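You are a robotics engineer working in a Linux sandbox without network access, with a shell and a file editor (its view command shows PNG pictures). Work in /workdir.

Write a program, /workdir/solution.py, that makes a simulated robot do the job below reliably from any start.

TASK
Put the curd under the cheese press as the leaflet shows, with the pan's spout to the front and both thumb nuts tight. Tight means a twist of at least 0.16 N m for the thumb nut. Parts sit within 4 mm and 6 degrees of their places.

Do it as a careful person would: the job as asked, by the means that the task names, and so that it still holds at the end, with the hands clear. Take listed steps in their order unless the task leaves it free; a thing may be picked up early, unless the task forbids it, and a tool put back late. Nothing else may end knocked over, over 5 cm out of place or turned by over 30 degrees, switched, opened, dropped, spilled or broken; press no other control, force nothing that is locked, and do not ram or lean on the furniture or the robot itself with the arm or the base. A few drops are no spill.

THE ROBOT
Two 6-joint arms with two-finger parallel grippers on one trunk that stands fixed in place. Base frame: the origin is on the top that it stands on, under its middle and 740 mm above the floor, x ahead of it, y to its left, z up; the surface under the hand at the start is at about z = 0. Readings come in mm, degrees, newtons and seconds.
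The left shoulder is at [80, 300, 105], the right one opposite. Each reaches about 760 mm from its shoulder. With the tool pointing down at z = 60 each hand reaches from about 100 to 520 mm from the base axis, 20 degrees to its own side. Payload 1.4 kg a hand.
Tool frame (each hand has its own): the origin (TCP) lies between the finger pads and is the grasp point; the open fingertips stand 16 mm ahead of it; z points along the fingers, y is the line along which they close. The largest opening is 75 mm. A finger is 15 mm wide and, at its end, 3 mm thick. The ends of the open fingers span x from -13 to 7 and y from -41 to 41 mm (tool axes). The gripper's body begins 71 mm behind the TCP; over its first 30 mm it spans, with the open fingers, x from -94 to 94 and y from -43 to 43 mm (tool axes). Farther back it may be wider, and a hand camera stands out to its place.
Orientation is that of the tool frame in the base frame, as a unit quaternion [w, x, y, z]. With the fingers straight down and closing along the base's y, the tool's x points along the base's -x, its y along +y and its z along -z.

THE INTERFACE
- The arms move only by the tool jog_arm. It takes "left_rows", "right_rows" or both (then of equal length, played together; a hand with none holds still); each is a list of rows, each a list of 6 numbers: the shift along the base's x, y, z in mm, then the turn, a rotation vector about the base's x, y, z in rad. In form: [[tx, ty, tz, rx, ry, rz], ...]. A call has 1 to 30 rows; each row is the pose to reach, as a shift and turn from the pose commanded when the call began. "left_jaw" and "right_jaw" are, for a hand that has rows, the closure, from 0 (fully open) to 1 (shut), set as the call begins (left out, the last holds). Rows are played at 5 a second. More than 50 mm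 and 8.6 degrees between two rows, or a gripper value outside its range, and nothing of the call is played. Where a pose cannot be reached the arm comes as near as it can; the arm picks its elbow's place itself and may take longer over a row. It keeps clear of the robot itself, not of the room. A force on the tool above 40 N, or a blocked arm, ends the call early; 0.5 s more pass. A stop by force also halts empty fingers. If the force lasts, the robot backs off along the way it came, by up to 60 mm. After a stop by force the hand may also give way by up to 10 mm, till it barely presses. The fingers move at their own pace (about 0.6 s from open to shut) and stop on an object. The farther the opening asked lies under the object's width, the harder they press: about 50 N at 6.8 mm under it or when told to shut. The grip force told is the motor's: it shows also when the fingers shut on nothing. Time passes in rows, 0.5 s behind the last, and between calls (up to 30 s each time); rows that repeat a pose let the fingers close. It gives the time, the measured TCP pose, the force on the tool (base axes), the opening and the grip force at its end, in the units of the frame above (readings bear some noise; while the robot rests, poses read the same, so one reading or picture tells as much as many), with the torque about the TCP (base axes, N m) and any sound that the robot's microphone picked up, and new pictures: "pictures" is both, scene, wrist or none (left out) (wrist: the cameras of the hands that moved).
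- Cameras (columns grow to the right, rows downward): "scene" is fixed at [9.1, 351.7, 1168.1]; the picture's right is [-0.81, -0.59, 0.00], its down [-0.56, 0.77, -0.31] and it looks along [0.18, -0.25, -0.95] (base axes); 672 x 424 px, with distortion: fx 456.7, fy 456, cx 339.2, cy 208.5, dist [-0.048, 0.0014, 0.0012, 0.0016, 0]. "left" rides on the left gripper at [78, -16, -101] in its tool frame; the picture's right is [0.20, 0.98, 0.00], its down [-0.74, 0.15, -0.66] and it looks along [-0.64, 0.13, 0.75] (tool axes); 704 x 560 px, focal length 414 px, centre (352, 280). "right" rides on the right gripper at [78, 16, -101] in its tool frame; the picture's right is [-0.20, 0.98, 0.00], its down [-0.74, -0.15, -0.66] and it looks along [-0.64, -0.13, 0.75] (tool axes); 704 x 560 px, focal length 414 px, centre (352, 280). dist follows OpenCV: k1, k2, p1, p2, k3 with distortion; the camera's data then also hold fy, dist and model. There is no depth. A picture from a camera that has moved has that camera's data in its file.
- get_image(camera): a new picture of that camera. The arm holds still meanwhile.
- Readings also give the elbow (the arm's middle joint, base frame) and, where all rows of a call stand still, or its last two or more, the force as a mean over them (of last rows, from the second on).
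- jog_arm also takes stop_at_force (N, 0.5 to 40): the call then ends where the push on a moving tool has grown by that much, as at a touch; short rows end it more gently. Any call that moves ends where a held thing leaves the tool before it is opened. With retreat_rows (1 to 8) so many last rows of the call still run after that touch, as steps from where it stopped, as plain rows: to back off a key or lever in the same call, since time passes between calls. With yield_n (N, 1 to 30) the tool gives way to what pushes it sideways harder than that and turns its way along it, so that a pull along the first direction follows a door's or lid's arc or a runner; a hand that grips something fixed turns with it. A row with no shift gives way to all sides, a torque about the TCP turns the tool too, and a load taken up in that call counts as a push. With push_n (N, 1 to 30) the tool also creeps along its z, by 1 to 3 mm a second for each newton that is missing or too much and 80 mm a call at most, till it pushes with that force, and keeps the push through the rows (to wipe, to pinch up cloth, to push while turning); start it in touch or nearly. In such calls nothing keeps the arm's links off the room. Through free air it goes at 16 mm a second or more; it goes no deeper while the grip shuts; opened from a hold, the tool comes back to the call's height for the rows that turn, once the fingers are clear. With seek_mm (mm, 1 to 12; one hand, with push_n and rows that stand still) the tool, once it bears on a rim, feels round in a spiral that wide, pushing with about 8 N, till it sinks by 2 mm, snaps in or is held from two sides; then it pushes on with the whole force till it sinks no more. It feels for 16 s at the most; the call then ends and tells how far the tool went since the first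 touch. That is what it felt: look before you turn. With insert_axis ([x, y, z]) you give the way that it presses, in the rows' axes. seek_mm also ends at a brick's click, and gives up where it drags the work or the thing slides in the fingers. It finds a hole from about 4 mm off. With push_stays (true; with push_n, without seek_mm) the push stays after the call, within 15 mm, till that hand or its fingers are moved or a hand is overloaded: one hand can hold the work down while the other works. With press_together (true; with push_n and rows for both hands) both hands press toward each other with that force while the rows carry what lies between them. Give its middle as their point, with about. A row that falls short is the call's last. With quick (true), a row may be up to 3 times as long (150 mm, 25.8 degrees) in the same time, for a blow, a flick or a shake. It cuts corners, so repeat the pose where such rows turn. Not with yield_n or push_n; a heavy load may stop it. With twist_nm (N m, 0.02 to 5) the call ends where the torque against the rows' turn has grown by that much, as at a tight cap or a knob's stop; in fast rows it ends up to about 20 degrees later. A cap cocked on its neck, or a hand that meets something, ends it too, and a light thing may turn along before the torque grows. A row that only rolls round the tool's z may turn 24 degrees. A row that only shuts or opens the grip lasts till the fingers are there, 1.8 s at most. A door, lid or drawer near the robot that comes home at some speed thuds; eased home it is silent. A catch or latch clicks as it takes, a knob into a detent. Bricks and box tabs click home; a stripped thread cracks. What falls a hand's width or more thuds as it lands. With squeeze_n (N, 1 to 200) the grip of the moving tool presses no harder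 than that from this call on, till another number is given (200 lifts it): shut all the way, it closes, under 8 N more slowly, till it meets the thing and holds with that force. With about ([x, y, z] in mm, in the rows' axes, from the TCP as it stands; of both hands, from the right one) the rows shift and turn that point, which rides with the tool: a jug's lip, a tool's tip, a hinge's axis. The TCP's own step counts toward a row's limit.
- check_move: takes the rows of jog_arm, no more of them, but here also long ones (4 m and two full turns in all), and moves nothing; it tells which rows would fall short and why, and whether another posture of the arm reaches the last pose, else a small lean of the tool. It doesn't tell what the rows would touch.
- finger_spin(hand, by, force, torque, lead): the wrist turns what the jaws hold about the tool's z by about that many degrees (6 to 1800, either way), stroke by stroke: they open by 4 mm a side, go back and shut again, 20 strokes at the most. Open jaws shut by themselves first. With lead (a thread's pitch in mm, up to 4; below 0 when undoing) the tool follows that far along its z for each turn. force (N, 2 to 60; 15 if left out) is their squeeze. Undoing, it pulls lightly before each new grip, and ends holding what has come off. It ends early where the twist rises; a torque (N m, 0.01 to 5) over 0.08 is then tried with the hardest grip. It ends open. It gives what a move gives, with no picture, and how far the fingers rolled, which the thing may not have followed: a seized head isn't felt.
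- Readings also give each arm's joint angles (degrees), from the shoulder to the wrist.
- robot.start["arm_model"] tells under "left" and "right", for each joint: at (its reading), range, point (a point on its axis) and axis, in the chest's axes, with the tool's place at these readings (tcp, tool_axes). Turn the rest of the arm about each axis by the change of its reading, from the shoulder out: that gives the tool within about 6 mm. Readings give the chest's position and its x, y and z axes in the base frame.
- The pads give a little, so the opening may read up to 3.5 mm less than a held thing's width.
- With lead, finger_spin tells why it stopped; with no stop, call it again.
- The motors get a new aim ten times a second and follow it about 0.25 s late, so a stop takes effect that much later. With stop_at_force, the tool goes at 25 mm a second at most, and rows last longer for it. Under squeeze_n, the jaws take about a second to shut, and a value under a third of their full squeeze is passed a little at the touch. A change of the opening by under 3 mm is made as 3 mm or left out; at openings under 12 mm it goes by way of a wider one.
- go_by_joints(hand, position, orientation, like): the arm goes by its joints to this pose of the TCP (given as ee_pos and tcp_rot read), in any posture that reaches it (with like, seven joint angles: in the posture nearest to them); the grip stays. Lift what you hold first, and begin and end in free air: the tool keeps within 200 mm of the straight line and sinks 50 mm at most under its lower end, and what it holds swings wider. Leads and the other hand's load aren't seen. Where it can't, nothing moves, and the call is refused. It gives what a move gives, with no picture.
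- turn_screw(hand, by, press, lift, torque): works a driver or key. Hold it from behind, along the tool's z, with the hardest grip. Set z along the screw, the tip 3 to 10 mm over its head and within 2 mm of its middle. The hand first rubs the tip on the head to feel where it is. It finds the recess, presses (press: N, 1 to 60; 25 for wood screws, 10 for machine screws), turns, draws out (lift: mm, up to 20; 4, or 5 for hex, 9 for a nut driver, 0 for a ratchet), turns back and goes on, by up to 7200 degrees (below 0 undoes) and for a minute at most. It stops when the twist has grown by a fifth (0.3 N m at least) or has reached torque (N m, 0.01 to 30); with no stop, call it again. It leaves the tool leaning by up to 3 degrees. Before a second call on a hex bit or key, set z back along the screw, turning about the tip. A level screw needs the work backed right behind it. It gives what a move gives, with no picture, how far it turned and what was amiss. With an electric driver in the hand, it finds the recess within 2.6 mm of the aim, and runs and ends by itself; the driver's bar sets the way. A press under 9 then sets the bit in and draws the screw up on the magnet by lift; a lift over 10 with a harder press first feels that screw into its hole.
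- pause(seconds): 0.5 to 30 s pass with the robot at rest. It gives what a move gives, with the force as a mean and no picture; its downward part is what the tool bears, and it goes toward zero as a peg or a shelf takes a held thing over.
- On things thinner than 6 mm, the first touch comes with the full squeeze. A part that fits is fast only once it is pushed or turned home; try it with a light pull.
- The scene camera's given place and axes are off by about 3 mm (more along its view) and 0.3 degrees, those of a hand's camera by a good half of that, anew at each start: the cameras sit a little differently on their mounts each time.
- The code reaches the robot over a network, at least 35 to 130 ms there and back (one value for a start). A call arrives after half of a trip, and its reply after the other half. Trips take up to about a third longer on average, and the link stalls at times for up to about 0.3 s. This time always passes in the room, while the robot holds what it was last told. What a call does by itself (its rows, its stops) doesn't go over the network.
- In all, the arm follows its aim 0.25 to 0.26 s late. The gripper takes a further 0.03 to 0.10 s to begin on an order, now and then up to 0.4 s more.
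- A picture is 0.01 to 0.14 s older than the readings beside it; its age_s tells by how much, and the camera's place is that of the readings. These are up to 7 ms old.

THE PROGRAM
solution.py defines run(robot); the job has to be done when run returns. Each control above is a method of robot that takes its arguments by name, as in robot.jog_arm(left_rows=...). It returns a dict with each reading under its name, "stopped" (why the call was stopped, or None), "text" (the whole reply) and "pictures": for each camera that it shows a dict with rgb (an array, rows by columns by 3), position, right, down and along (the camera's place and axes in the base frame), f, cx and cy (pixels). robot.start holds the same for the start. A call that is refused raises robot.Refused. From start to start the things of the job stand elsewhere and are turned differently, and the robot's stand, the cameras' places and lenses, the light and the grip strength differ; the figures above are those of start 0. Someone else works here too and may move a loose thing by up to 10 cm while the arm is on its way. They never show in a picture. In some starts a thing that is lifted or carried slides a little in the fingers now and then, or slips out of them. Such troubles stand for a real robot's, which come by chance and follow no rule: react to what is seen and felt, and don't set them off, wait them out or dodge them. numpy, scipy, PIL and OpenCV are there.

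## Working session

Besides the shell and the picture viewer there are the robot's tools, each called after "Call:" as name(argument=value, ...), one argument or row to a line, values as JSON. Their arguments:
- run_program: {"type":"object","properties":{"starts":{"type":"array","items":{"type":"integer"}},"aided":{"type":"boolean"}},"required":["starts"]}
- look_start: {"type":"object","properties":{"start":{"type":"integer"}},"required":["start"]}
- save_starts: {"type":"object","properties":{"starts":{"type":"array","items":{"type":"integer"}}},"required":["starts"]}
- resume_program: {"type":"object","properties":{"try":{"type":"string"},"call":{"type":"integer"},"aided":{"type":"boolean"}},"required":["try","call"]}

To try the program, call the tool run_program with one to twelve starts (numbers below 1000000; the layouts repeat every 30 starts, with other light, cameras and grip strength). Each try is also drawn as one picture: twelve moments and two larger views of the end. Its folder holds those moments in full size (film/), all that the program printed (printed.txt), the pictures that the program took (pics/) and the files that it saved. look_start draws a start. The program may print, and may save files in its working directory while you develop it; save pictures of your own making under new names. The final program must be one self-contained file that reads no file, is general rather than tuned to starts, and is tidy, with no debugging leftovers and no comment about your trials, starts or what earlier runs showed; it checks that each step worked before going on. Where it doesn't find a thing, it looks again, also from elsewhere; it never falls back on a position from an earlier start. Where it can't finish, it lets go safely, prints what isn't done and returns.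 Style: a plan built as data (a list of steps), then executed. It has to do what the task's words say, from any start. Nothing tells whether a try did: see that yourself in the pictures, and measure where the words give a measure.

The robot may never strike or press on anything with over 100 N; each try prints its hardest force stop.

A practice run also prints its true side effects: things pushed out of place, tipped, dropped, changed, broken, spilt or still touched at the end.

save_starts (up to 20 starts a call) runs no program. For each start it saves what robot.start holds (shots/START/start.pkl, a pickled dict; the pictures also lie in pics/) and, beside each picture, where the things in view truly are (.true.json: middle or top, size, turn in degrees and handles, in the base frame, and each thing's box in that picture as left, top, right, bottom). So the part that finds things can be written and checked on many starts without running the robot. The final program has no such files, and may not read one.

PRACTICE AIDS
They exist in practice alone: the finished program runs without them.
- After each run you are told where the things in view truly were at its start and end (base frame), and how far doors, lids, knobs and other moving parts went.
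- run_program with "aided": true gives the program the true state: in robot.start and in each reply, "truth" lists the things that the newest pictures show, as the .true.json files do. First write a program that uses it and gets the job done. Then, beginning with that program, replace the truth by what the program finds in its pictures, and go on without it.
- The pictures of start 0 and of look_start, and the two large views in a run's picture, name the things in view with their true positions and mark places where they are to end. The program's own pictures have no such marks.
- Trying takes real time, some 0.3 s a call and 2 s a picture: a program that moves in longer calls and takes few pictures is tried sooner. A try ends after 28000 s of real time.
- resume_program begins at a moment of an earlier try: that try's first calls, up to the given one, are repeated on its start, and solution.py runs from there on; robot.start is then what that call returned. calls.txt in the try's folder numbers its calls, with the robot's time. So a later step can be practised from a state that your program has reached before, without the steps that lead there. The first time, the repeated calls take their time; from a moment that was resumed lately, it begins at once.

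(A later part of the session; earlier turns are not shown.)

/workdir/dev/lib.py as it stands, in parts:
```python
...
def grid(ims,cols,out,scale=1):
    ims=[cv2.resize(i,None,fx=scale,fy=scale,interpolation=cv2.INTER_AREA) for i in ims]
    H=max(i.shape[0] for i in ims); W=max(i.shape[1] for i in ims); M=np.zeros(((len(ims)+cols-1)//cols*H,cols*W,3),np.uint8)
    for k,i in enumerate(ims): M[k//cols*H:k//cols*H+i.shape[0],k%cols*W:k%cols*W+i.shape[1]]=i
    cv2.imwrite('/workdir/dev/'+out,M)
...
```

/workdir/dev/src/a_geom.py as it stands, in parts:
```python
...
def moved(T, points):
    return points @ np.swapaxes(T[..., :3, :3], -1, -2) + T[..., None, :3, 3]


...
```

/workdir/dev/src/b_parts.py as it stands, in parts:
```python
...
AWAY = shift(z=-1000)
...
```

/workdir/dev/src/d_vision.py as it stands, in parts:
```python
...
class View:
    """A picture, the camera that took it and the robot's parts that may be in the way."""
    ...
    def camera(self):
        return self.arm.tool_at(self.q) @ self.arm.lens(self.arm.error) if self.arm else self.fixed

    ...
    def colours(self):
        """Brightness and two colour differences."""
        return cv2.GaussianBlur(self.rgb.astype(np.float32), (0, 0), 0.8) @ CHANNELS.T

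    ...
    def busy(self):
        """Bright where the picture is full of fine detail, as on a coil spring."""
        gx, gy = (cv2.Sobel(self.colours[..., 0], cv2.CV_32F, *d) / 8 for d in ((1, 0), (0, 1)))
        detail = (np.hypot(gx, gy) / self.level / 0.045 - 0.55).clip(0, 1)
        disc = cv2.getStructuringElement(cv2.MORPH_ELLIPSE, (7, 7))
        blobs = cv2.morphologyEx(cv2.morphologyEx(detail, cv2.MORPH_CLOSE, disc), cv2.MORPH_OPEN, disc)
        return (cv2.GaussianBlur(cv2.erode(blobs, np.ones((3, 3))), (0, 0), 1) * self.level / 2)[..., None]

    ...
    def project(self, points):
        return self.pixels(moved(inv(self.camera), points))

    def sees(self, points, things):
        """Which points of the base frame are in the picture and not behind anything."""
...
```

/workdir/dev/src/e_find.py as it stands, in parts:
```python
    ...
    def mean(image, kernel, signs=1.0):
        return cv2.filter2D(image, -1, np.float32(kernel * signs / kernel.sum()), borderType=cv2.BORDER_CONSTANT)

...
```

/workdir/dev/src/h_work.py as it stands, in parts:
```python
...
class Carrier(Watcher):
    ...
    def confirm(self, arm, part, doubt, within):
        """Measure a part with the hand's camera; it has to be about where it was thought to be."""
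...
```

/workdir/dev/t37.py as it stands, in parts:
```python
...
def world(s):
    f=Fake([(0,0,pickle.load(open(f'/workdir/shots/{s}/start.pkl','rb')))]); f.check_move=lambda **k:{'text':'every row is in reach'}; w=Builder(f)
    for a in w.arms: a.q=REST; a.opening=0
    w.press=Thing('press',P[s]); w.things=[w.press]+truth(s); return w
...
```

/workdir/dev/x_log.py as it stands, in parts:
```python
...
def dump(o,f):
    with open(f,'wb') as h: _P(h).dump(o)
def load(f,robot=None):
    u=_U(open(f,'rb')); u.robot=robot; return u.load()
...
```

```bash
cd /workdir/dev; python - <<'E'
from lib import *
log=pickle.load(open('/workdir/runs/032_start39/log.pkl','rb'))
for i in range(171,262):
    n,k,o=log[i]
    if n=='check_move' and i<200:
        key=list(k)[0]; r=np.array(k[key]); print(i,key,len(r),o['text'][:230])
E
echo ------; python - <<'E'
import sys; sys.path.insert(0,'/workdir/dev')
from lib import *
log=pickle.load(open('/workdir/runs/032_start43/log.pkl','rb'))
from collections import Counter
for i in range(361,457):
    n,k,o=log[i]
    if n=='check_move':
        if i>415: key=list(k)[0]; r=np.array(k[key]); print(i,key,len(r),o['text'][:200])
    elif n=='jog_arm' and i<445:
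        key=[a for a in k if 'rows' in a][0]; h=key[:-5]; r=np.array(k[key]); print(i,h,len(r),r[-1],o[h+'_ee_pos'],o[h+'_joint angles'],o[h+'_ft_force'],o['stopped'],o[h+'_opening'])
E
```

```text
172 left_rows 18 left hand would fall short: row 7 (row 7: joint 6 at its end (1 is at the shoulder); short by 31.0 mm and 195.0 degrees; another posture of the arm reaches the last pose)
173 left_rows 18 left hand would fall short: row 7 (row 7: joint 6 at its end (1 is at the shoulder); short by 33.0 mm and 197.0 degrees; another posture of the arm reaches the last pose)
174 left_rows 18 left hand would fall short: row 7 (row 7: joint 6 at its end (1 is at the shoulder); short by 30.0 mm and 196.0 degrees; another posture of the arm reaches the last pose)
175 left_rows 18 left hand would fall short: row 7 (row 7: joint 6 at its end (1 is at the shoulder); short by 32.0 mm and 198.0 degrees; another posture of the arm reaches the last pose)
176 left_rows 18 left hand would fall short: row 7 (row 7: joint 6 at its end (1 is at the shoulder); short by 31.0 mm and 198.0 degrees; another posture of the arm reaches the last pose)
177 left_rows 18 left hand would fall short: row 7 (row 7: joint 6 at its end (1 is at the shoulder); short by 30.0 mm and 193.0 degrees; another posture of the arm reaches the last pose)
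178 left_rows 18 left hand would fall short: row 7 (row 7: joint 6 at its end (1 is at the shoulder); short by 29.0 mm and 196.0 degrees; another posture of the arm reaches the last pose)
179 left_rows 18 left hand would fall short: row 7 (row 7: joint 6 at its end (1 is at the shoulder); short by 29.0 mm and 193.0 degrees; another posture of the arm reaches the last pose)
180 left_rows 18 every row is in reach
181 left_rows 18 left hand would fall short: row 7 (row 7: joint 6 at its end (1 is at the shoulder); short by 38.0 mm and 195.0 degrees; another posture of the arm reaches the last pose)
182 left_rows 18 left hand would fall short: row 7 (row 7: joint 6 at its end (1 is at the shoulder); short by 36.0 mm and 194.0 degrees; another posture of the arm reaches the last pose)
183 left_rows 18 left hand would fall short: row 7 (row 7: joint 6 at its end (1 is at the shoulder); short by 33.0 mm and 192.0 degrees; another posture of the arm reaches the last pose)
184 left_rows 18 left hand would fall short: row 7 (row 7: joint 6 at its end (1 is at the shoulder); short by 32.0 mm and 191.0 degrees; another posture of the arm reaches the last pose)
185 left_rows 18 left hand would fall short: row 7 (row 7: joint 6 at its end (1 is at the shoulder); short by 35.0 mm and 197.0 degrees; another posture of the arm reaches the last pose)
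186 left_rows 18 left hand would fall short: row 7 (row 7: joint 6 at its end (1 is at the shoulder); short by 33.0 mm and 195.0 degrees; another posture of the arm reaches the last pose)
187 left_rows 18 left hand would fall short: row 7 (row 7: joint 6 at its end (1 is at the shoulder); short by 31.0 mm and 193.0 degrees; another posture of the arm reaches the last pose)
188 left_rows 18 left hand would fall short: row 7 (row 7: joint 6 at its end (1 is at the shoulder); short by 29.0 mm and 191.0 degrees; another posture of the arm reaches the last pose)
189 left_rows 18 left hand would fall short: row 7 (row 7: joint 6 at its end (1 is at the shoulder); short by 34.0 mm and 197.0 degrees; another posture of the arm reaches the last pose)
190 left_rows 18 left hand would fall short: row 7 (row 7: joint 6 at its end (1 is at the shoulder); short by 32.0 mm and 195.0 degrees; another posture of the arm reaches the last pose)
191 left_rows 18 left hand would fall short: row 7 (row 7: joint 6 at its end (1 is at the shoulder); short by 28.0 mm and 191.0 degrees; another posture of the arm reaches the last pose)
192 left_rows 18 left hand would fall short: row 7 (row 7: joint 6 at its end (1 is at the shoulder); short by 28.0 mm and 191.0 degrees; another posture of the arm reaches the last pose)
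193 left_rows 18 left hand would fall short: row 7 (row 7: joint 6 at its end (1 is at the shoulder); short by 28.0 mm and 193.0 degrees; another posture of the arm reaches the last pose)
194 left_rows 18 left hand would fall short: row 7 (row 7: joint 6 at its end (1 is at the shoulder); short by 28.0 mm and 191.0 degrees; another posture of the arm reaches the last pose)
195 left_rows 18 left hand would fall short: row 7 (row 7: joint 6 at its end (1 is at the shoulder); short by 27.0 mm and 193.0 degrees; another posture of the arm reaches the last pose)
196 left_rows 18 left hand would fall short: row 7 (row 7: joint 6 at its end (1 is at the shoulder); short by 34.0 mm and 190.0 degrees; another posture of the arm reaches the last pose)
197 left_rows 18 left hand would fall short: row 7 (row 7: joint 6 at its end (1 is at the shoulder); short by 27.0 mm and 190.0 degrees; another posture of the arm reaches the last pose)
198 left_rows 17 left hand would fall short: row 7 (row 7: joint 6 at its end (1 is at the shoulder); short by 36.0 mm and 192.0 degrees; another posture of the arm reaches the last pose)
199 left_rows 18 every row is in reach
------
361 right 21 [  59.12 -103.82   76.25    0.78    0.29   -1.15] [322.1, -324.6, 354.6] [-35.2, -20.0, 0.0, 85.2, 83.9, 55.1, 99.6] [1.0, -0.2, -0.2] None 33.8
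416 right_rows 18 every row is in reach
417 right_rows 18 every row is in reach
418 right_rows 18 every row is in reach
419 right_rows 18 every row is in reach
420 right_rows 18 every row is in reach
421 right_rows 18 every row is in reach
422 right_rows 18 every row is in reach
423 right_rows 18 every row is in reach
424 right_rows 18 every row is in reach
425 right 27 [-216.22  -85.37 -221.52   -0.85    0.25    1.77] [106.9, -410.4, 135.8] [-55.2, -25.2, 0.0, 121.7, 84.8, 89.1, -37.8] [-0.7, 0.4, 0.1] None 33.8
427 right 8 [ -8.58   2.51 -65.02  -0.    -0.     0.  ] [99.2, -407.8, 74.5] [-57.1, -26.8, 0.0, 136.5, 71.7, 89.1, -39.8] [0.6, 1.3, -0.3] None 33.8
429 right 6 [ -0.79   0.24 -35.3    0.    -0.    -0.  ] [99.2, -407.7, 74.4] [-57.1, -26.8, 0.0, 136.6, 71.7, 89.1, -39.7] [0.0, 0.5, 0.3] None 33.8
430 right 5 [ -1.61   0.71 -12.    -0.    -0.     0.  ] [99.2, -407.7, 74.4] [-57.1, -26.8, 0.0, 136.6, 71.7, 89.1, -39.7] [0.1, 0.3, 0.5] None 33.8
431 right 2 [-1.61  0.71  0.   -0.   -0.    0.  ] [99.2, -407.7, 74.4] [-57.1, -26.8, 0.0, 136.6, 71.7, 89.1, -39.7] [-0.3, 0.4, 0.3] None 33.8
432 right 4 [ 0.  0.  0.  0. -0. -0.] [99.2, -407.7, 74.4] [-57.1, -26.8, 0.0, 136.6, 71.7, 89.1, -39.7] [0.7, -0.1, 0.0] None 33.8
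433 right 10 [ 10.38  -3.17 103.04   0.     0.    -0.01] [105.0, -411.2, 147.9] [-56.1, -24.9, 0.0, 118.8, 87.4, 89.1, -38.7] [-1.9, 0.3, 0.3] None 33.8
434 right 26 [217.13  87.43 208.15   0.85  -0.25  -1.77] [321.6, -323.9, 355.3] [-35.0, -19.8, 0.0, 84.8, 84.5, 55.1, 100.0] [-0.9, 0.0, -0.2] None 33.8
435 left 10 [-76.47 162.71   2.45  -0.     0.     0.7 ] [243.6, 487.7, 355.0] [-75.7, -20.2, 0.0, 85.4, 83.9, 54.7, 99.5] [-0.2, 0.1, -0.1] None 0.0
437 left 8 [  67.86 -109.95    1.05   -0.      0.     -0.49] [310.9, 376.6, 357.6] [-46.9, -20.0, 0.0, 84.6, 84.4, 54.9, 100.0] [-0.1, -0.1, 0.0] None 0.0
439 left 8 [   7.63 -126.     -1.55    0.     -0.     -0.49] [319.9, 249.9, 355.6] [-18.8, -19.8, 0.0, 85.0, 83.8, 54.9, 100.3] [-0.4, 0.7, -0.5] None 0.0
441 left 8 [ -54.83 -114.89    0.45    0.     -0.     -0.49] [263.9, 135.4, 357.1] [8.7, -20.3, 0.0, 85.2, 84.0, 54.6, 99.6] [0.1, 0.4, -0.2] None 0.0
443 left 8 [-100.29  -77.36   -1.05    0.01    0.     -0.49] [164.0, 58.4, 355.5] [37.0, -19.8, 0.0, 84.8, 84.3, 55.2, 99.8] [0.4, 0.1, 0.5] None 0.0
```

```bash
cd /workdir/runs; python - <<'E'
import glob,re,numpy as np
for f in sorted(glob.glob('0[2-3]*/printed.txt')):
    if f<'024': continue
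    held=False; kind=None; n=0
    for l in open(f,errors='ignore'):
        l=l.strip()
        if l.startswith('pick'): kind=l.split()[1]; held=False
        elif l.startswith('grip'): held=True; n+=1;k=0
        elif l.startswith('STEP'): held=False
        elif held and (l.startswith('look') or l.startswith('align')):
            k+=1
            v=np.array(re.findall(r'\[([^\]]*)\]',l)[0].split(),float)
            if np.linalg.norm(v[:3])>3 or np.linalg.norm(v[3:])>2.5: print(f[:11],kind,k,l[:10] if l[0]=='l' else 'align',v)
    print(f[:11],'grips',n)
E
ls 027_start42/dbg*confirm* | sed -n 22,32p; grep -a -n -A8 "STEP put the right spring" 027_start42/printed.txt | cut -c1-150 | head -30
```

```text
024_start0/ grips 0
025_start31 grips 0
025_start32 grips 0
025_start33 grips 0
025_start35 grips 0
026_start31 mould 2 look 0.89  [ 1.69 -2.22 -1.72 -1.49 -1.07 -0.  ]
026_start31 spring 3 align [-2.75 -2.62 -0.88  0.56 -0.7  -0.12]
026_start31 grips 9
026_start32 pan 2 look 0.79  [ 0.25  1.91 -1.91  2.97 -1.57  0.66]
026_start32 mould 1 look 0.91  [ 3.51  1.25  0.56 -0.53 -0.15 -0.  ]
026_start32 mould 1 look 0.93  [ 0.48 -3.04  0.11 -0.19  0.1   0.  ]
026_start32 bar 5 look 1.0 [ [-0.01 -1.38 -4.3  -3.72 -0.32  0.33]
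026_start32 grips 10
026_start33 pan 2 look 0.86  [ 0.06  1.34 -3.22  4.31  0.22  0.18]
026_start33 mould 2 look 0.81  [-0.16  1.49 -4.36  1.   -0.14 -0.  ]
026_start33 grips 9
026_start35 bar 1 look 0.9 [ [-0.4  -1.69 -3.59 -3.97  2.36  0.32]
026_start35 spring 3 align [-1.43  3.03  1.32 -0.42  0.05 -0.08]
026_start35 spring 5 look 0.03  [-3.64  5.38 -6.79  4.84  3.33 -0.04]
026_start35 grips 10
027_start34 pan 3 align [ 0.42 -3.41  0.72 -0.13  0.25 -0.32]
027_start34 mould 3 align [-0.47 -4.42  2.24 -0.24  0.26 -0.26]
027_start34 bar 1 look 0.96  [ 0.73 -1.71  0.78 -0.1   2.57  0.14]
027_start34 bar 3 align [-0.07  4.54  1.22 -0.23 -1.07  0.35]
027_start34 spring 3 align [-1.36 -4.25  0.26  0.52  0.22 -0.07]
027_start34 nut 3 align [ 0.67  1.92  2.65 -0.2   0.31 -0.23]
027_start34 nut 3 align [-1.12  1.48  2.57 -0.16 -0.15 -0.18]
027_start34 grips 8
027_start36 mould 1 look 0.97  [ 3.38  1.    0.12 -0.12 -0.08 -0.  ]
027_start36 grips 10
027_start37 grips 14
027_start38 grips 9
027_start40 mould 5 align [ 0.63 -0.11 -2.97 -0.61 -0.27  0.13]
027_start40 grips 11
027_start42 grips 10
028_start40 grips 0
029_start37 grips 0
029_start40 grips 0
030_start40 grips 0
031_start43 grips 0
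032_start37 mould 3 align [-2.99 -0.07 -0.39  0.25  0.14  0.11]
032_start37 grips 9
032_start38 pan 3 align [ 3.05  0.2  -0.85  0.51 -0.35  0.03]
032_start38 grips 9
032_start39 grips 3
032_start40 follower 2 look 0.73  [ 0.1   0.03 -6.77 -0.36 -0.43  0.  ]
032_start40 follower 3 look 0.73  [ 0.2  -0.46 -7.51 -1.25 -0.6   0.01]
032_start40 spring 3 look 0.55  [-11.43   1.71  -9.6    1.91  12.26  -0.15]
032_start40 grips 6
032_start41 bar 3 align [ 0.3  -0.89  0.21 -0.35  2.68  0.23]
032_start41 bar 4 align [ 2.26  0.82  0.07  0.28 -2.76 -0.42]
032_start41 nut 3 align [-1.01 -1.82  2.46 -0.19  0.11 -0.19]
032_start41 grips 10
032_start43 spring 3 align [ 1.47  3.31  0.88 -0.31  0.39  0.23]
032_start43 grips 7
027_start42/dbg0212confirm.jpg
027_start42/dbg0216confirm.jpg
027_start42/dbg0219confirm.jpg
027_start42/dbg0222confirm.jpg
027_start42/dbg0223confirm.jpg
027_start42/dbg0226confirm.jpg
027_start42/dbg0259confirm.jpg
027_start42/dbg0261confirm.jpg
027_start42/dbg0264confirm.jpg
027_start42/dbg0267confirm.jpg
027_start42/dbg0271confirm.jpg
75:STEP put the right spring on 0 443 208 52
76-   pick spring right 1.0 tilt 30 [-5.    0.   27.66] [ 446.68 -262.93    0.01    0.  ]
77-   look 0.73 [-0.47  0.27 -0.06 -0.   -0.    0.  ]
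78-   look 0.76 [ 0.18 -2.1   0.07 -0.    0.    0.  ]
79-   look 0.75 [ 0.36  0.84  0.23 -0.01  0.   -0.  ]
80-   grip 17.1 [-0.42  0.84  0.14 -0.17 -0.08  0.02] [-0.2  0.7  0. ]
81-   look 0.92 [-0.2  -0.68 -0.68  0.05 -0.   -0.  ]
82-   look 0.21 [-0.02  0.31 -0.15 -0.01 -0.01 -0.  ]
83-   look 0.07 [-1.58 -0.19 -0.64 -0.11  0.98 -0.04]
--
90:STEP put the right spring on 1 523 257 57
91-   pick spring right 1.0 tilt 30 [-5.    0.   27.66] [ 257.43 -210.93    0.01   -0.  ]
92-   look 0.88 [-0.53  1.05 -0.09  0.   -0.01  0.  ]
93-   look 0.82 [-0.07 -1.05 -0.05  0.01 -0.    0.  ]
94-   look 0.74 [ 0.59 -0.06  0.26 -0.    0.   -0.  ]
95-   grip 16.8 [ 0.98  0.18 -0.08 -0.02 -0.12  0.31] [ 0.9 -1.   0.2]
96-   look 0.95 [-0.08  0.17 -0.88 -0.04 -0.02  0.  ]
97-   look 0.46 [ 0.16 -0.37  0.14  0.09  0.02  0.  ]
98-   align {'mou': 0.89, 'bar': 0.91, 'fol': 0.77, 'pan': 0.87, 'spr': 0.61, 'pre': 0.79} [-0.62  0.26  0.82 -0.3   0.14 -0.1 ] [array([ 0.11,  0.31,
```

```bash
cd /workdir/dev; python -c "
from lib import *
ims=[cv2.imread('/workdir/runs/027_start42/'+n) for n in ('dbg0219confirm.jpg','dbg0222confirm.jpg','dbg0226confirm.jpg','dbg0271confirm.jpg')]
fs=sorted(glob.glob('/workdir/runs/026_start35/dbg*confirm.jpg')); print([os.path.basename(f) for f in fs])
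ims+=[cv2.imread('/workdir/runs/032_start40/'+n) for n in ('dbg0134confirm.jpg','dbg0138confirm.jpg','dbg0139confirm.jpg','dbg0144align.jpg')]
grid([i[100:750,400:1000] for i in ims],4,'v.png',0.7)
"; awk '/STEP put the right spring/{f=1} f' ../runs/026_start35/printed.txt | grep -av "found nut" | cut -c1-170 | head -70
```

```text
['dbg0040confirm.jpg', 'dbg0042confirm.jpg', 'dbg0046confirm.jpg', 'dbg0049confirm.jpg', 'dbg0055confirm.jpg', 'dbg0092confirm.jpg', 'dbg0094confirm.jpg', 'dbg0097confirm.jpg', 'dbg0100confirm.jpg', 'dbg0104confirm.jpg', 'dbg0140confirm.jpg', 'dbg0142confirm.jpg', 'dbg0145confirm.jpg', 'dbg0148confirm.jpg', 'dbg0152confirm.jpg', 'dbg0179confirm.jpg', 'dbg0181confirm.jpg', 'dbg0183confirm.jpg', 'dbg0186confirm.jpg', 'dbg0188confirm.jpg', 'dbg0198confirm.jpg', 'dbg0200confirm.jpg', 'dbg0203confirm.jpg', 'dbg0206confirm.jpg', 'dbg0210confirm.jpg', 'dbg0245confirm.jpg', 'dbg0247confirm.jpg', 'dbg0250confirm.jpg', 'dbg0253confirm.jpg', 'dbg0257confirm.jpg', 'dbg0306confirm.jpg', 'dbg0308confirm.jpg', 'dbg0310confirm.jpg', 'dbg0313confirm.jpg', 'dbg0315confirm.jpg', 'dbg0320confirm.jpg', 'dbg0321confirm.jpg', 'dbg0326confirm.jpg', 'dbg0359confirm.jpg', 'dbg0361confirm.jpg', 'dbg0390confirm.jpg', 'dbg0392confirm.jpg', 'dbg0394confirm.jpg', 'dbg0397confirm.jpg', 'dbg0424confirm.jpg', 'dbg0426confirm.jpg', 'dbg0429confirm.jpg', 'dbg0432confirm.jpg', 'dbg0435confirm.jpg', 'dbg0488confirm.jpg', 'dbg0490confirm.jpg', 'dbg0492confirm.jpg']
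STEP put the right spring on 0 495 243 56
   pick spring right 0.71 tilt 30 [-2.5   4.33 27.66] [ 203.78 -372.12   -0.06   -0.  ]
   look 0.73 [-0.16 -2.03  0.   -0.    0.    0.  ]
   look 0.67 [-1.45 -0.28 -0.12  0.   -0.01  0.  ]
   look 0.72 [ 0.8  -0.24  0.17  0.01 -0.01 -0.  ]
   grip 16.8 [ 0.92 -0.14 -0.34 -0.11 -0.09  0.23] [-0.9  0.6  1.4]
   look 1.0 [ 0.03  0.04 -0.65 -0.    0.02  0.  ]
   look 0.84 [ 0.11  0.47  0.2  -0.03 -0.02 -0.  ]
   align {'mou': 0.86, 'bar': 0.97, 'fol': 0.9, 'pan': 0.0, 'spr': 0.59, 'pre': 0.88} [ 0.42  0.6  -0.1   0.31  0.2   0.04] [array([ 0.66,  0.65, -0.73]), array([-0.18, -
      over [ 0.17 -0.12  3.82  0.16  0.04  0.04] [-0.3  0.4  0.5]
      down [-0.16 -0.09 -8.34  0.15  0.07  0.15] [ 0.1 -0.1 -0.2]
      down [-0.4  -0.15 -0.52  0.16  0.07  0.15] [ 0.3 -0.2  0.1]
   sits {'mou': 0.88, 'bar': 0.93, 'fol': 0.88, 'pan': 0.86, 'spr': 0.25, 'pre': 0.87} [-1.05 -1.22  0.57  0.21  0.67 75.45]
   sits {'mou': 0.71, 'bar': 0.99, 'fol': 0.88, 'pan': 0.72, 'spr': 0.51, 'pre': 0.8} [-0.92 -1.04 16.87  1.52 -1.13 75.35]
Trouble while trying to put the right spring on: the spring does not sit in its place.
   found spring 0.51 0.91 [ 259.36 -268.92    0.01   -0.  ]
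STEP put the right spring on 1 608 304 65
   pick spring right 0.86 tilt 40 [-3.21  5.57 26.66] [ 294.94 -215.95  166.78    1.31]
   look 0.77 [ 2.68 -5.9   0.28  0.01  0.   -0.  ]
   look 0.6 [-1.02 -0.64  0.22  0.   -0.   -0.  ]
   look 0.52 [-0.02  0.02  0.18 -0.01  0.02 -0.  ]
   grip 16.8 [ 0.31  0.42 -1.52 -0.16 -0.22  0.08] [-0.5  0.2  0.6]
   look 0.53 [-0.01  0.41 -0.1  -0.11 -0.13  0.  ]
   look 0.43 [ 1.16  0.96 -0.72 -0.12  0.07 -0.  ]
   align {'mou': 0.88, 'bar': 0.98, 'fol': 0.87, 'pan': 0.0, 'spr': 0.3, 'pre': 0.84} [-1.43  3.03  1.32 -0.42  0.05 -0.08] [array([ 0.81,  0.24, -1.23]), array([-1.44, -
   look 0.36 [-0.04  0.   -0.08  0.02 -0.01 -0.  ]
   look 0.03 [-3.64  5.38 -6.79  4.84  3.33 -0.04]
Trouble while trying to put the right spring on: the spring is not where it was.
   look 0.89 [-0.42 -0.51  0.18  0.09  0.06  0.  ]
   found spring 0.71 0.87 [ 321.27 -316.42   -0.     -0.  ]
   found spring 0.52 0.93 [ 259.41 -268.64   -0.01   -0.  ]
STEP put the right spring on 2 702 356 73
   pick spring right 0.94 tilt 30 [-5.    0.   27.66] [ 321.27 -316.42   -0.     -0.  ]
   look 0.64 [-0.78  0.24 -0.05 -0.01 -0.    0.  ]
   look 0.0 [0. 0. 0. 0. 0. 0.]
Trouble while trying to put the right spring on: the spring is not where it was.
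   found spring 0.7 0.85 [ 394.19 -377.73   -0.06    0.  ]
   found spring 0.52 0.94 [ 259.01 -267.97   -0.02   -0.  ]
STEP put the right spring on 3 761 388 77
   pick spring right 0.95 tilt 30 [-4.83  1.29 27.66] [ 394.19 -377.73   -0.06    0.  ]
   look 0.66 [-0.43 -0.47 -0.05 -0.01 -0.    0.  ]
   look 0.7 [-0.31 -1.3  -0.    0.02 -0.01  0.  ]
   look 0.72 [-0.97 -0.13 -0.3   0.01 -0.01 -0.  ]
   grip 16.8 [-1.91 -0.11 -1.18  0.09 -0.15  0.29] [0.2 0.5 0.8]
   look 0.9 [ 1.34  0.48  0.96 -0.02  0.18  0.  ]
   LOST [ 368.46 -300.91  163.84    0.16] time: 781.0 398
Trouble while trying to put the right spring on: the spring has slipped out of the fingers.
   found spring 0.65 0.9 [ 405.88 -344.7    -0.04    0.  ]
   found spring 0.52 0.93 [ 259.33 -268.79    0.01   -0.  ]
STEP put the right spring on 4 816 422 81
   pick spring right 0.95 tilt 30 [-5.    0.   27.66] [ 405.88 -344.7    -0.04    0.  ]
   look 0.59 [-1.57  2.11 -0.02 -0.    0.   -0.  ]
   look 0.63 [-0.68 -1.04 -0.2   0.01 -0.01  0.  ]
   look 0.81 [ 0.07 -0.38  0.14  0.01 -0.   -0.  ]
   grip 17.1 [ 0.17 -0.42  0.18  0.01 -0.06 -0.18] [ 0.5 -0.2  0.5]
   look 0.84 [ 1.07  0.46  0.86 -0.06  0.18  0.  ]
   look 0.97 [-1.21  0.21 -2.31 -0.09 -0.24  0.  ]
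   align {'mou': 0.96, 'bar': 0.96, 'fol': 0.84, 'pan': 0.91, 'spr': 0.63, 'pre': 0.86} [ 0.99 -0.06 -0.68  0.04  0.18 -0.05] [array([ 0.49,  0.44, -0.47]), array([ 0.19,
   align {'mou': 0.95, 'bar': 0.97, 'fol': 0.84, 'pan': 0.89, 'spr': 0.64, 'pre': 0.86} [ 0.43  0.08 -0.02  0.16  0.23  0.02] [array([ 0.46,  0.66, -0.78]), array([ 0.23,
      over [-0.2   0.06  2.23  0.07 -0.    0.1 ] [-0.6 -0.2 -0.4]
      down [-0.11  0.14 -8.23  0.03  0.01  0.21] [ 0.5  0.  -0.2]
      down [-0.82  0.38 -0.62 -0.02 -0.09  0.32] [0.2 0.1 0.3]
   sits {'mou': 0.95, 'bar': 0.93, 'fol': 0.8, 'pan': 0.88, 'spr': 0.33, 'pre': 0.85} [-1.14 -0.82  0.22 -0.21  0.28 15.27]
   sits {'mou': 0.82, 'bar': 0.91, 'fol': 0.92, 'pan': 0.87, 'spr': 0.73, 'pre': 0.82} [-1.26 -0.2  16.84  0.39  0.45 15.17]
Trouble while trying to put the right spring on: the spring does not sit in its place.
   found spring 0.53 0.92 [ 259.17 -268.8    -0.01   -0.  ]
STEP put the right spring on 5 935 486 91
   pick spring right 0.79 tilt 40 [-6.43  0.   26.66] [ 294.6  -215.1   166.74    0.26]
   look 0.71 [ 5.55 -1.03  0.23  0.01  0.01 -0.  ]
   look 0.57 [ 0.11 -0.81  0.21 -0.    0.   -0.  ]
```

View /workdir/dev/v.png

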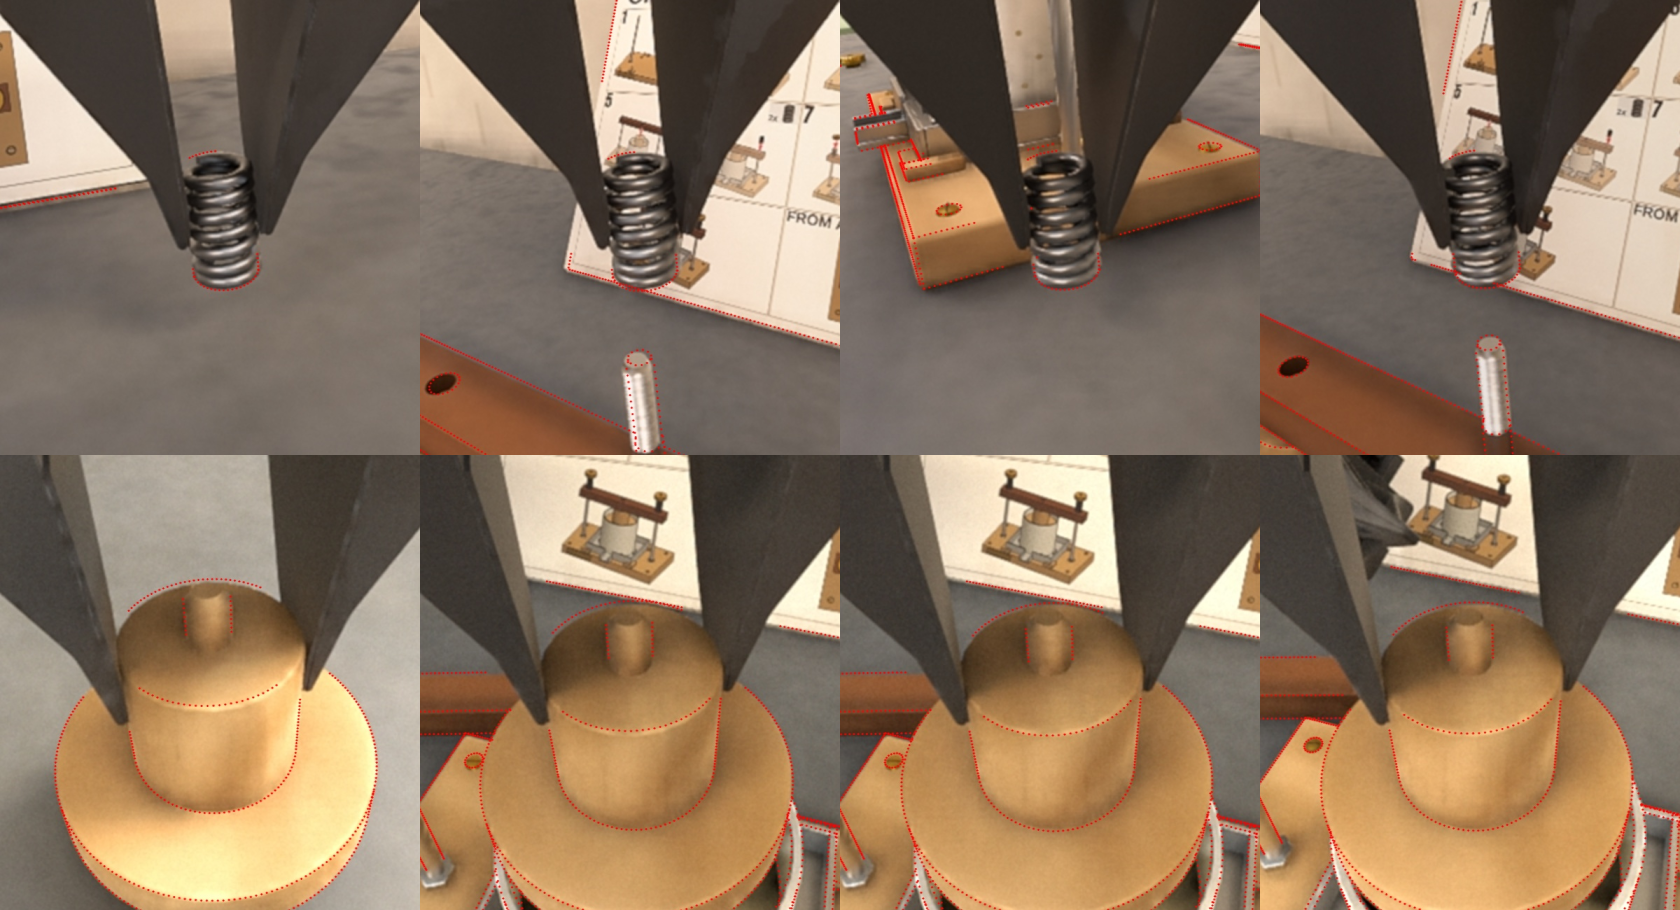

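```bash
cd /workdir/dev; cat > t56.py <<'E'
from lib import *
# collect spring crops
out=[]
for f in sorted(glob.glob('/workdir/runs/02[67]_*/views*.pkl')+glob.glob('/workdir/runs/032_*/views*.pkl')):
    c,views=load(f)
    for vi,v in enumerate(views):
        for ti,t in enumerate(c.things):
            if t.kind!='spring' or t.pose is AWAY: continue
            p=moved(t.world,np.array([[0,0,15.]])); d=norm(p[0]-v.camera[:3,3])
            if d>330 or v.sees(moved(t.world,t.body),[x for x in c.things if x is not t]).mean()<0.3: continue
            out.append((f,vi,ti,'held' if t.holder else 'on' if t.world[2,3]>100 else 'table',v.arm is t.holder,d,v.project(p)[0]))
pickle.dump(out,open('springviews.pkl','wb'))
from collections import Counter
print(Counter((o[3],o[4]) for o in out))
E
time python t56.py
cat > t57.py <<'E'
from lib import *
out=pickle.load(open('springviews.pkl','rb')); r=np.random.default_rng(1)
sel=[]
for key,n in ((('held',True),16),(('held',False),12),(('on',False),12),(('table',False),8)):
    g=[o for o in out if (o[3],o[4])==key]; sel+=[g[i] for i in r.permutation(len(g))[:n]]
crops=[]
for f,vi,ti,_,_,d,px in sel:
    c,views=load(f); v=views[vi]; crops.append((v.rgb,px,d))
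pickle.dump(crops,open('crops.pkl','wb'))
E
python t57.py; cat > t58.py <<'E'
from lib import *
crops=pickle.load(open('crops.pkl','rb')); ims=[]
def cut(im,px,d):
    h=int(26*413/d); return cv2.resize(cv2.getRectSubPix(im,(2*h,2*h),tuple(map(float,px))),(150,150),interpolation=cv2.INTER_CUBIC)[::-1,::-1]
for rgb,px,d in crops:
    v=View.__new__(View); v.rgb=rgb
    b=(v.busy[...,0]/v.level*2*255).clip(0,255).astype(np.uint8)
    ims+= [cut(rgb[...,::-1].copy(),px,d),cut(np.dstack([b]*3),px,d)]
grid(ims,12,'v.png')
E
python t58.py
```

```text
Counter({('table', False): 232, ('on', False): 151, ('held', True): 132, ('held', False): 61})
real	0m11.325s
user	0m6.054s
sys	0m2.814s
```

View /workdir/dev/v.png

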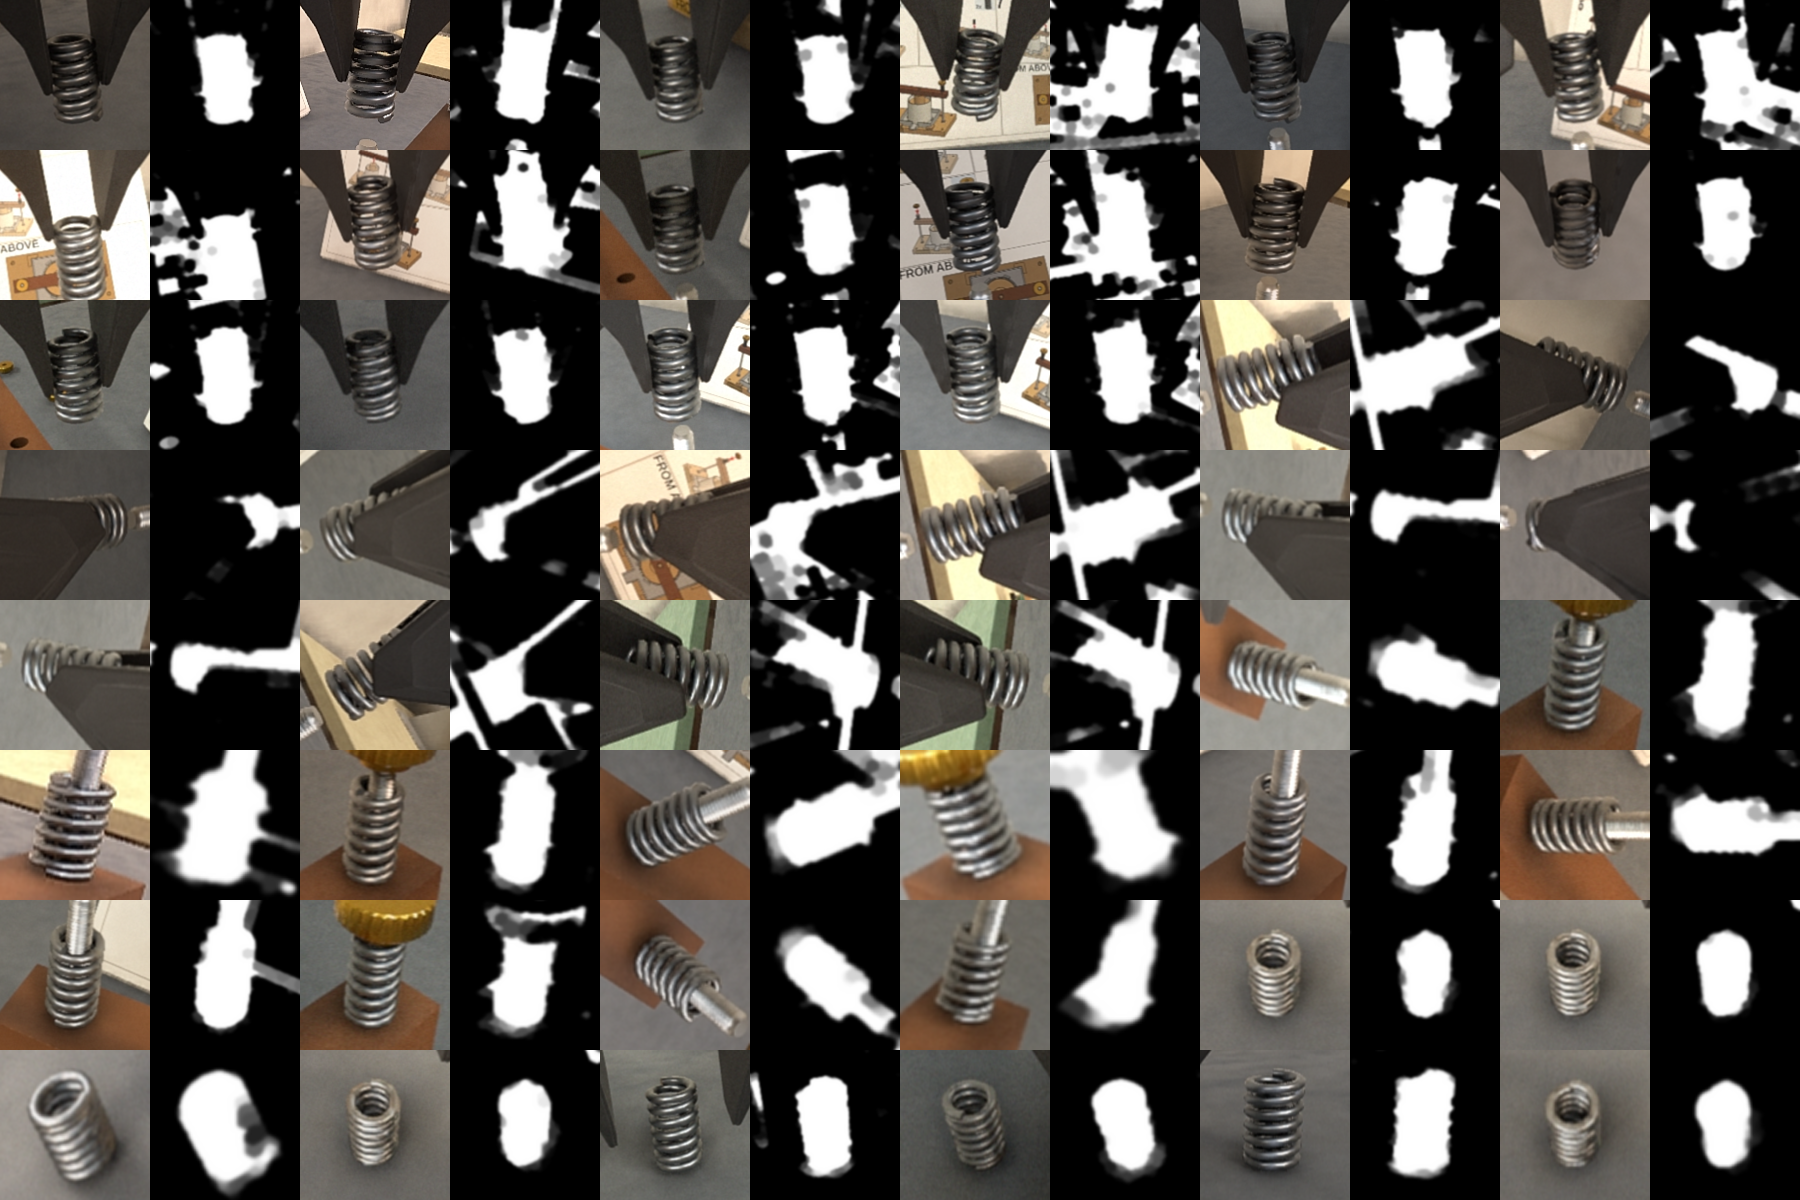

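```bash
cd /workdir/dev; cat > t58.py <<'E'
from lib import *
crops=pickle.load(open('crops.pkl','rb')); ims=[]
def cut(im,px,d):
    h=int(26*413/d); return cv2.resize(cv2.getRectSubPix(im,(2*h,2*h),tuple(map(float,px))),(130,130),interpolation=cv2.INTER_CUBIC)[::-1,::-1]
def disc(n): return cv2.getStructuringElement(cv2.MORPH_ELLIPSE,(n,n))
def variants(v):
    g=np.log(v.colours[...,0]+15)
    sat=cv2.GaussianBlur(norm(v.colours[...,1:],axis=2)/(v.colours[...,0]+15),(0,0),1.5)
    grey=1/(1+(sat/0.4)**4)
    hi=cv2.morphologyEx(g,cv2.MORPH_CLOSE,disc(11)); lo=cv2.morphologyEx(g,cv2.MORPH_OPEN,disc(11))
    a=((hi-lo-0.15)/0.35).clip(0,1)*grey
    a=cv2.morphologyEx(cv2.medianBlur((a*255).astype(np.uint8),7),cv2.MORPH_OPEN,disc(9))/255
    gx,gy=(cv2.Sobel(g,cv2.CV_32F,*d)/8 for d in((1,0),(0,1)))
    b=((np.hypot(gx,gy)-0.02)/0.07).clip(0,1)*grey
    b=cv2.morphologyEx(cv2.morphologyEx(b,cv2.MORPH_CLOSE,disc(5)),cv2.MORPH_OPEN,disc(13))
    return a,b
for k in [0,1,3,5,6,7,8,9,11,12,16,17,18,20,21,25,27,28,29,30,31,33,36,37,38,39,40,42,43,44,45,47]:
    rgb,px,d=crops[k]
    v=View.__new__(View); v.rgb=rgb
    ims+= [cut(rgb[...,::-1].copy(),px,d)]+[cut(np.dstack([(b*255).astype(np.uint8)]*3),px,d) for b in variants(v)]
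grid(ims,12,'v.png')
E
python t58.py
```

```text
(no output)
```

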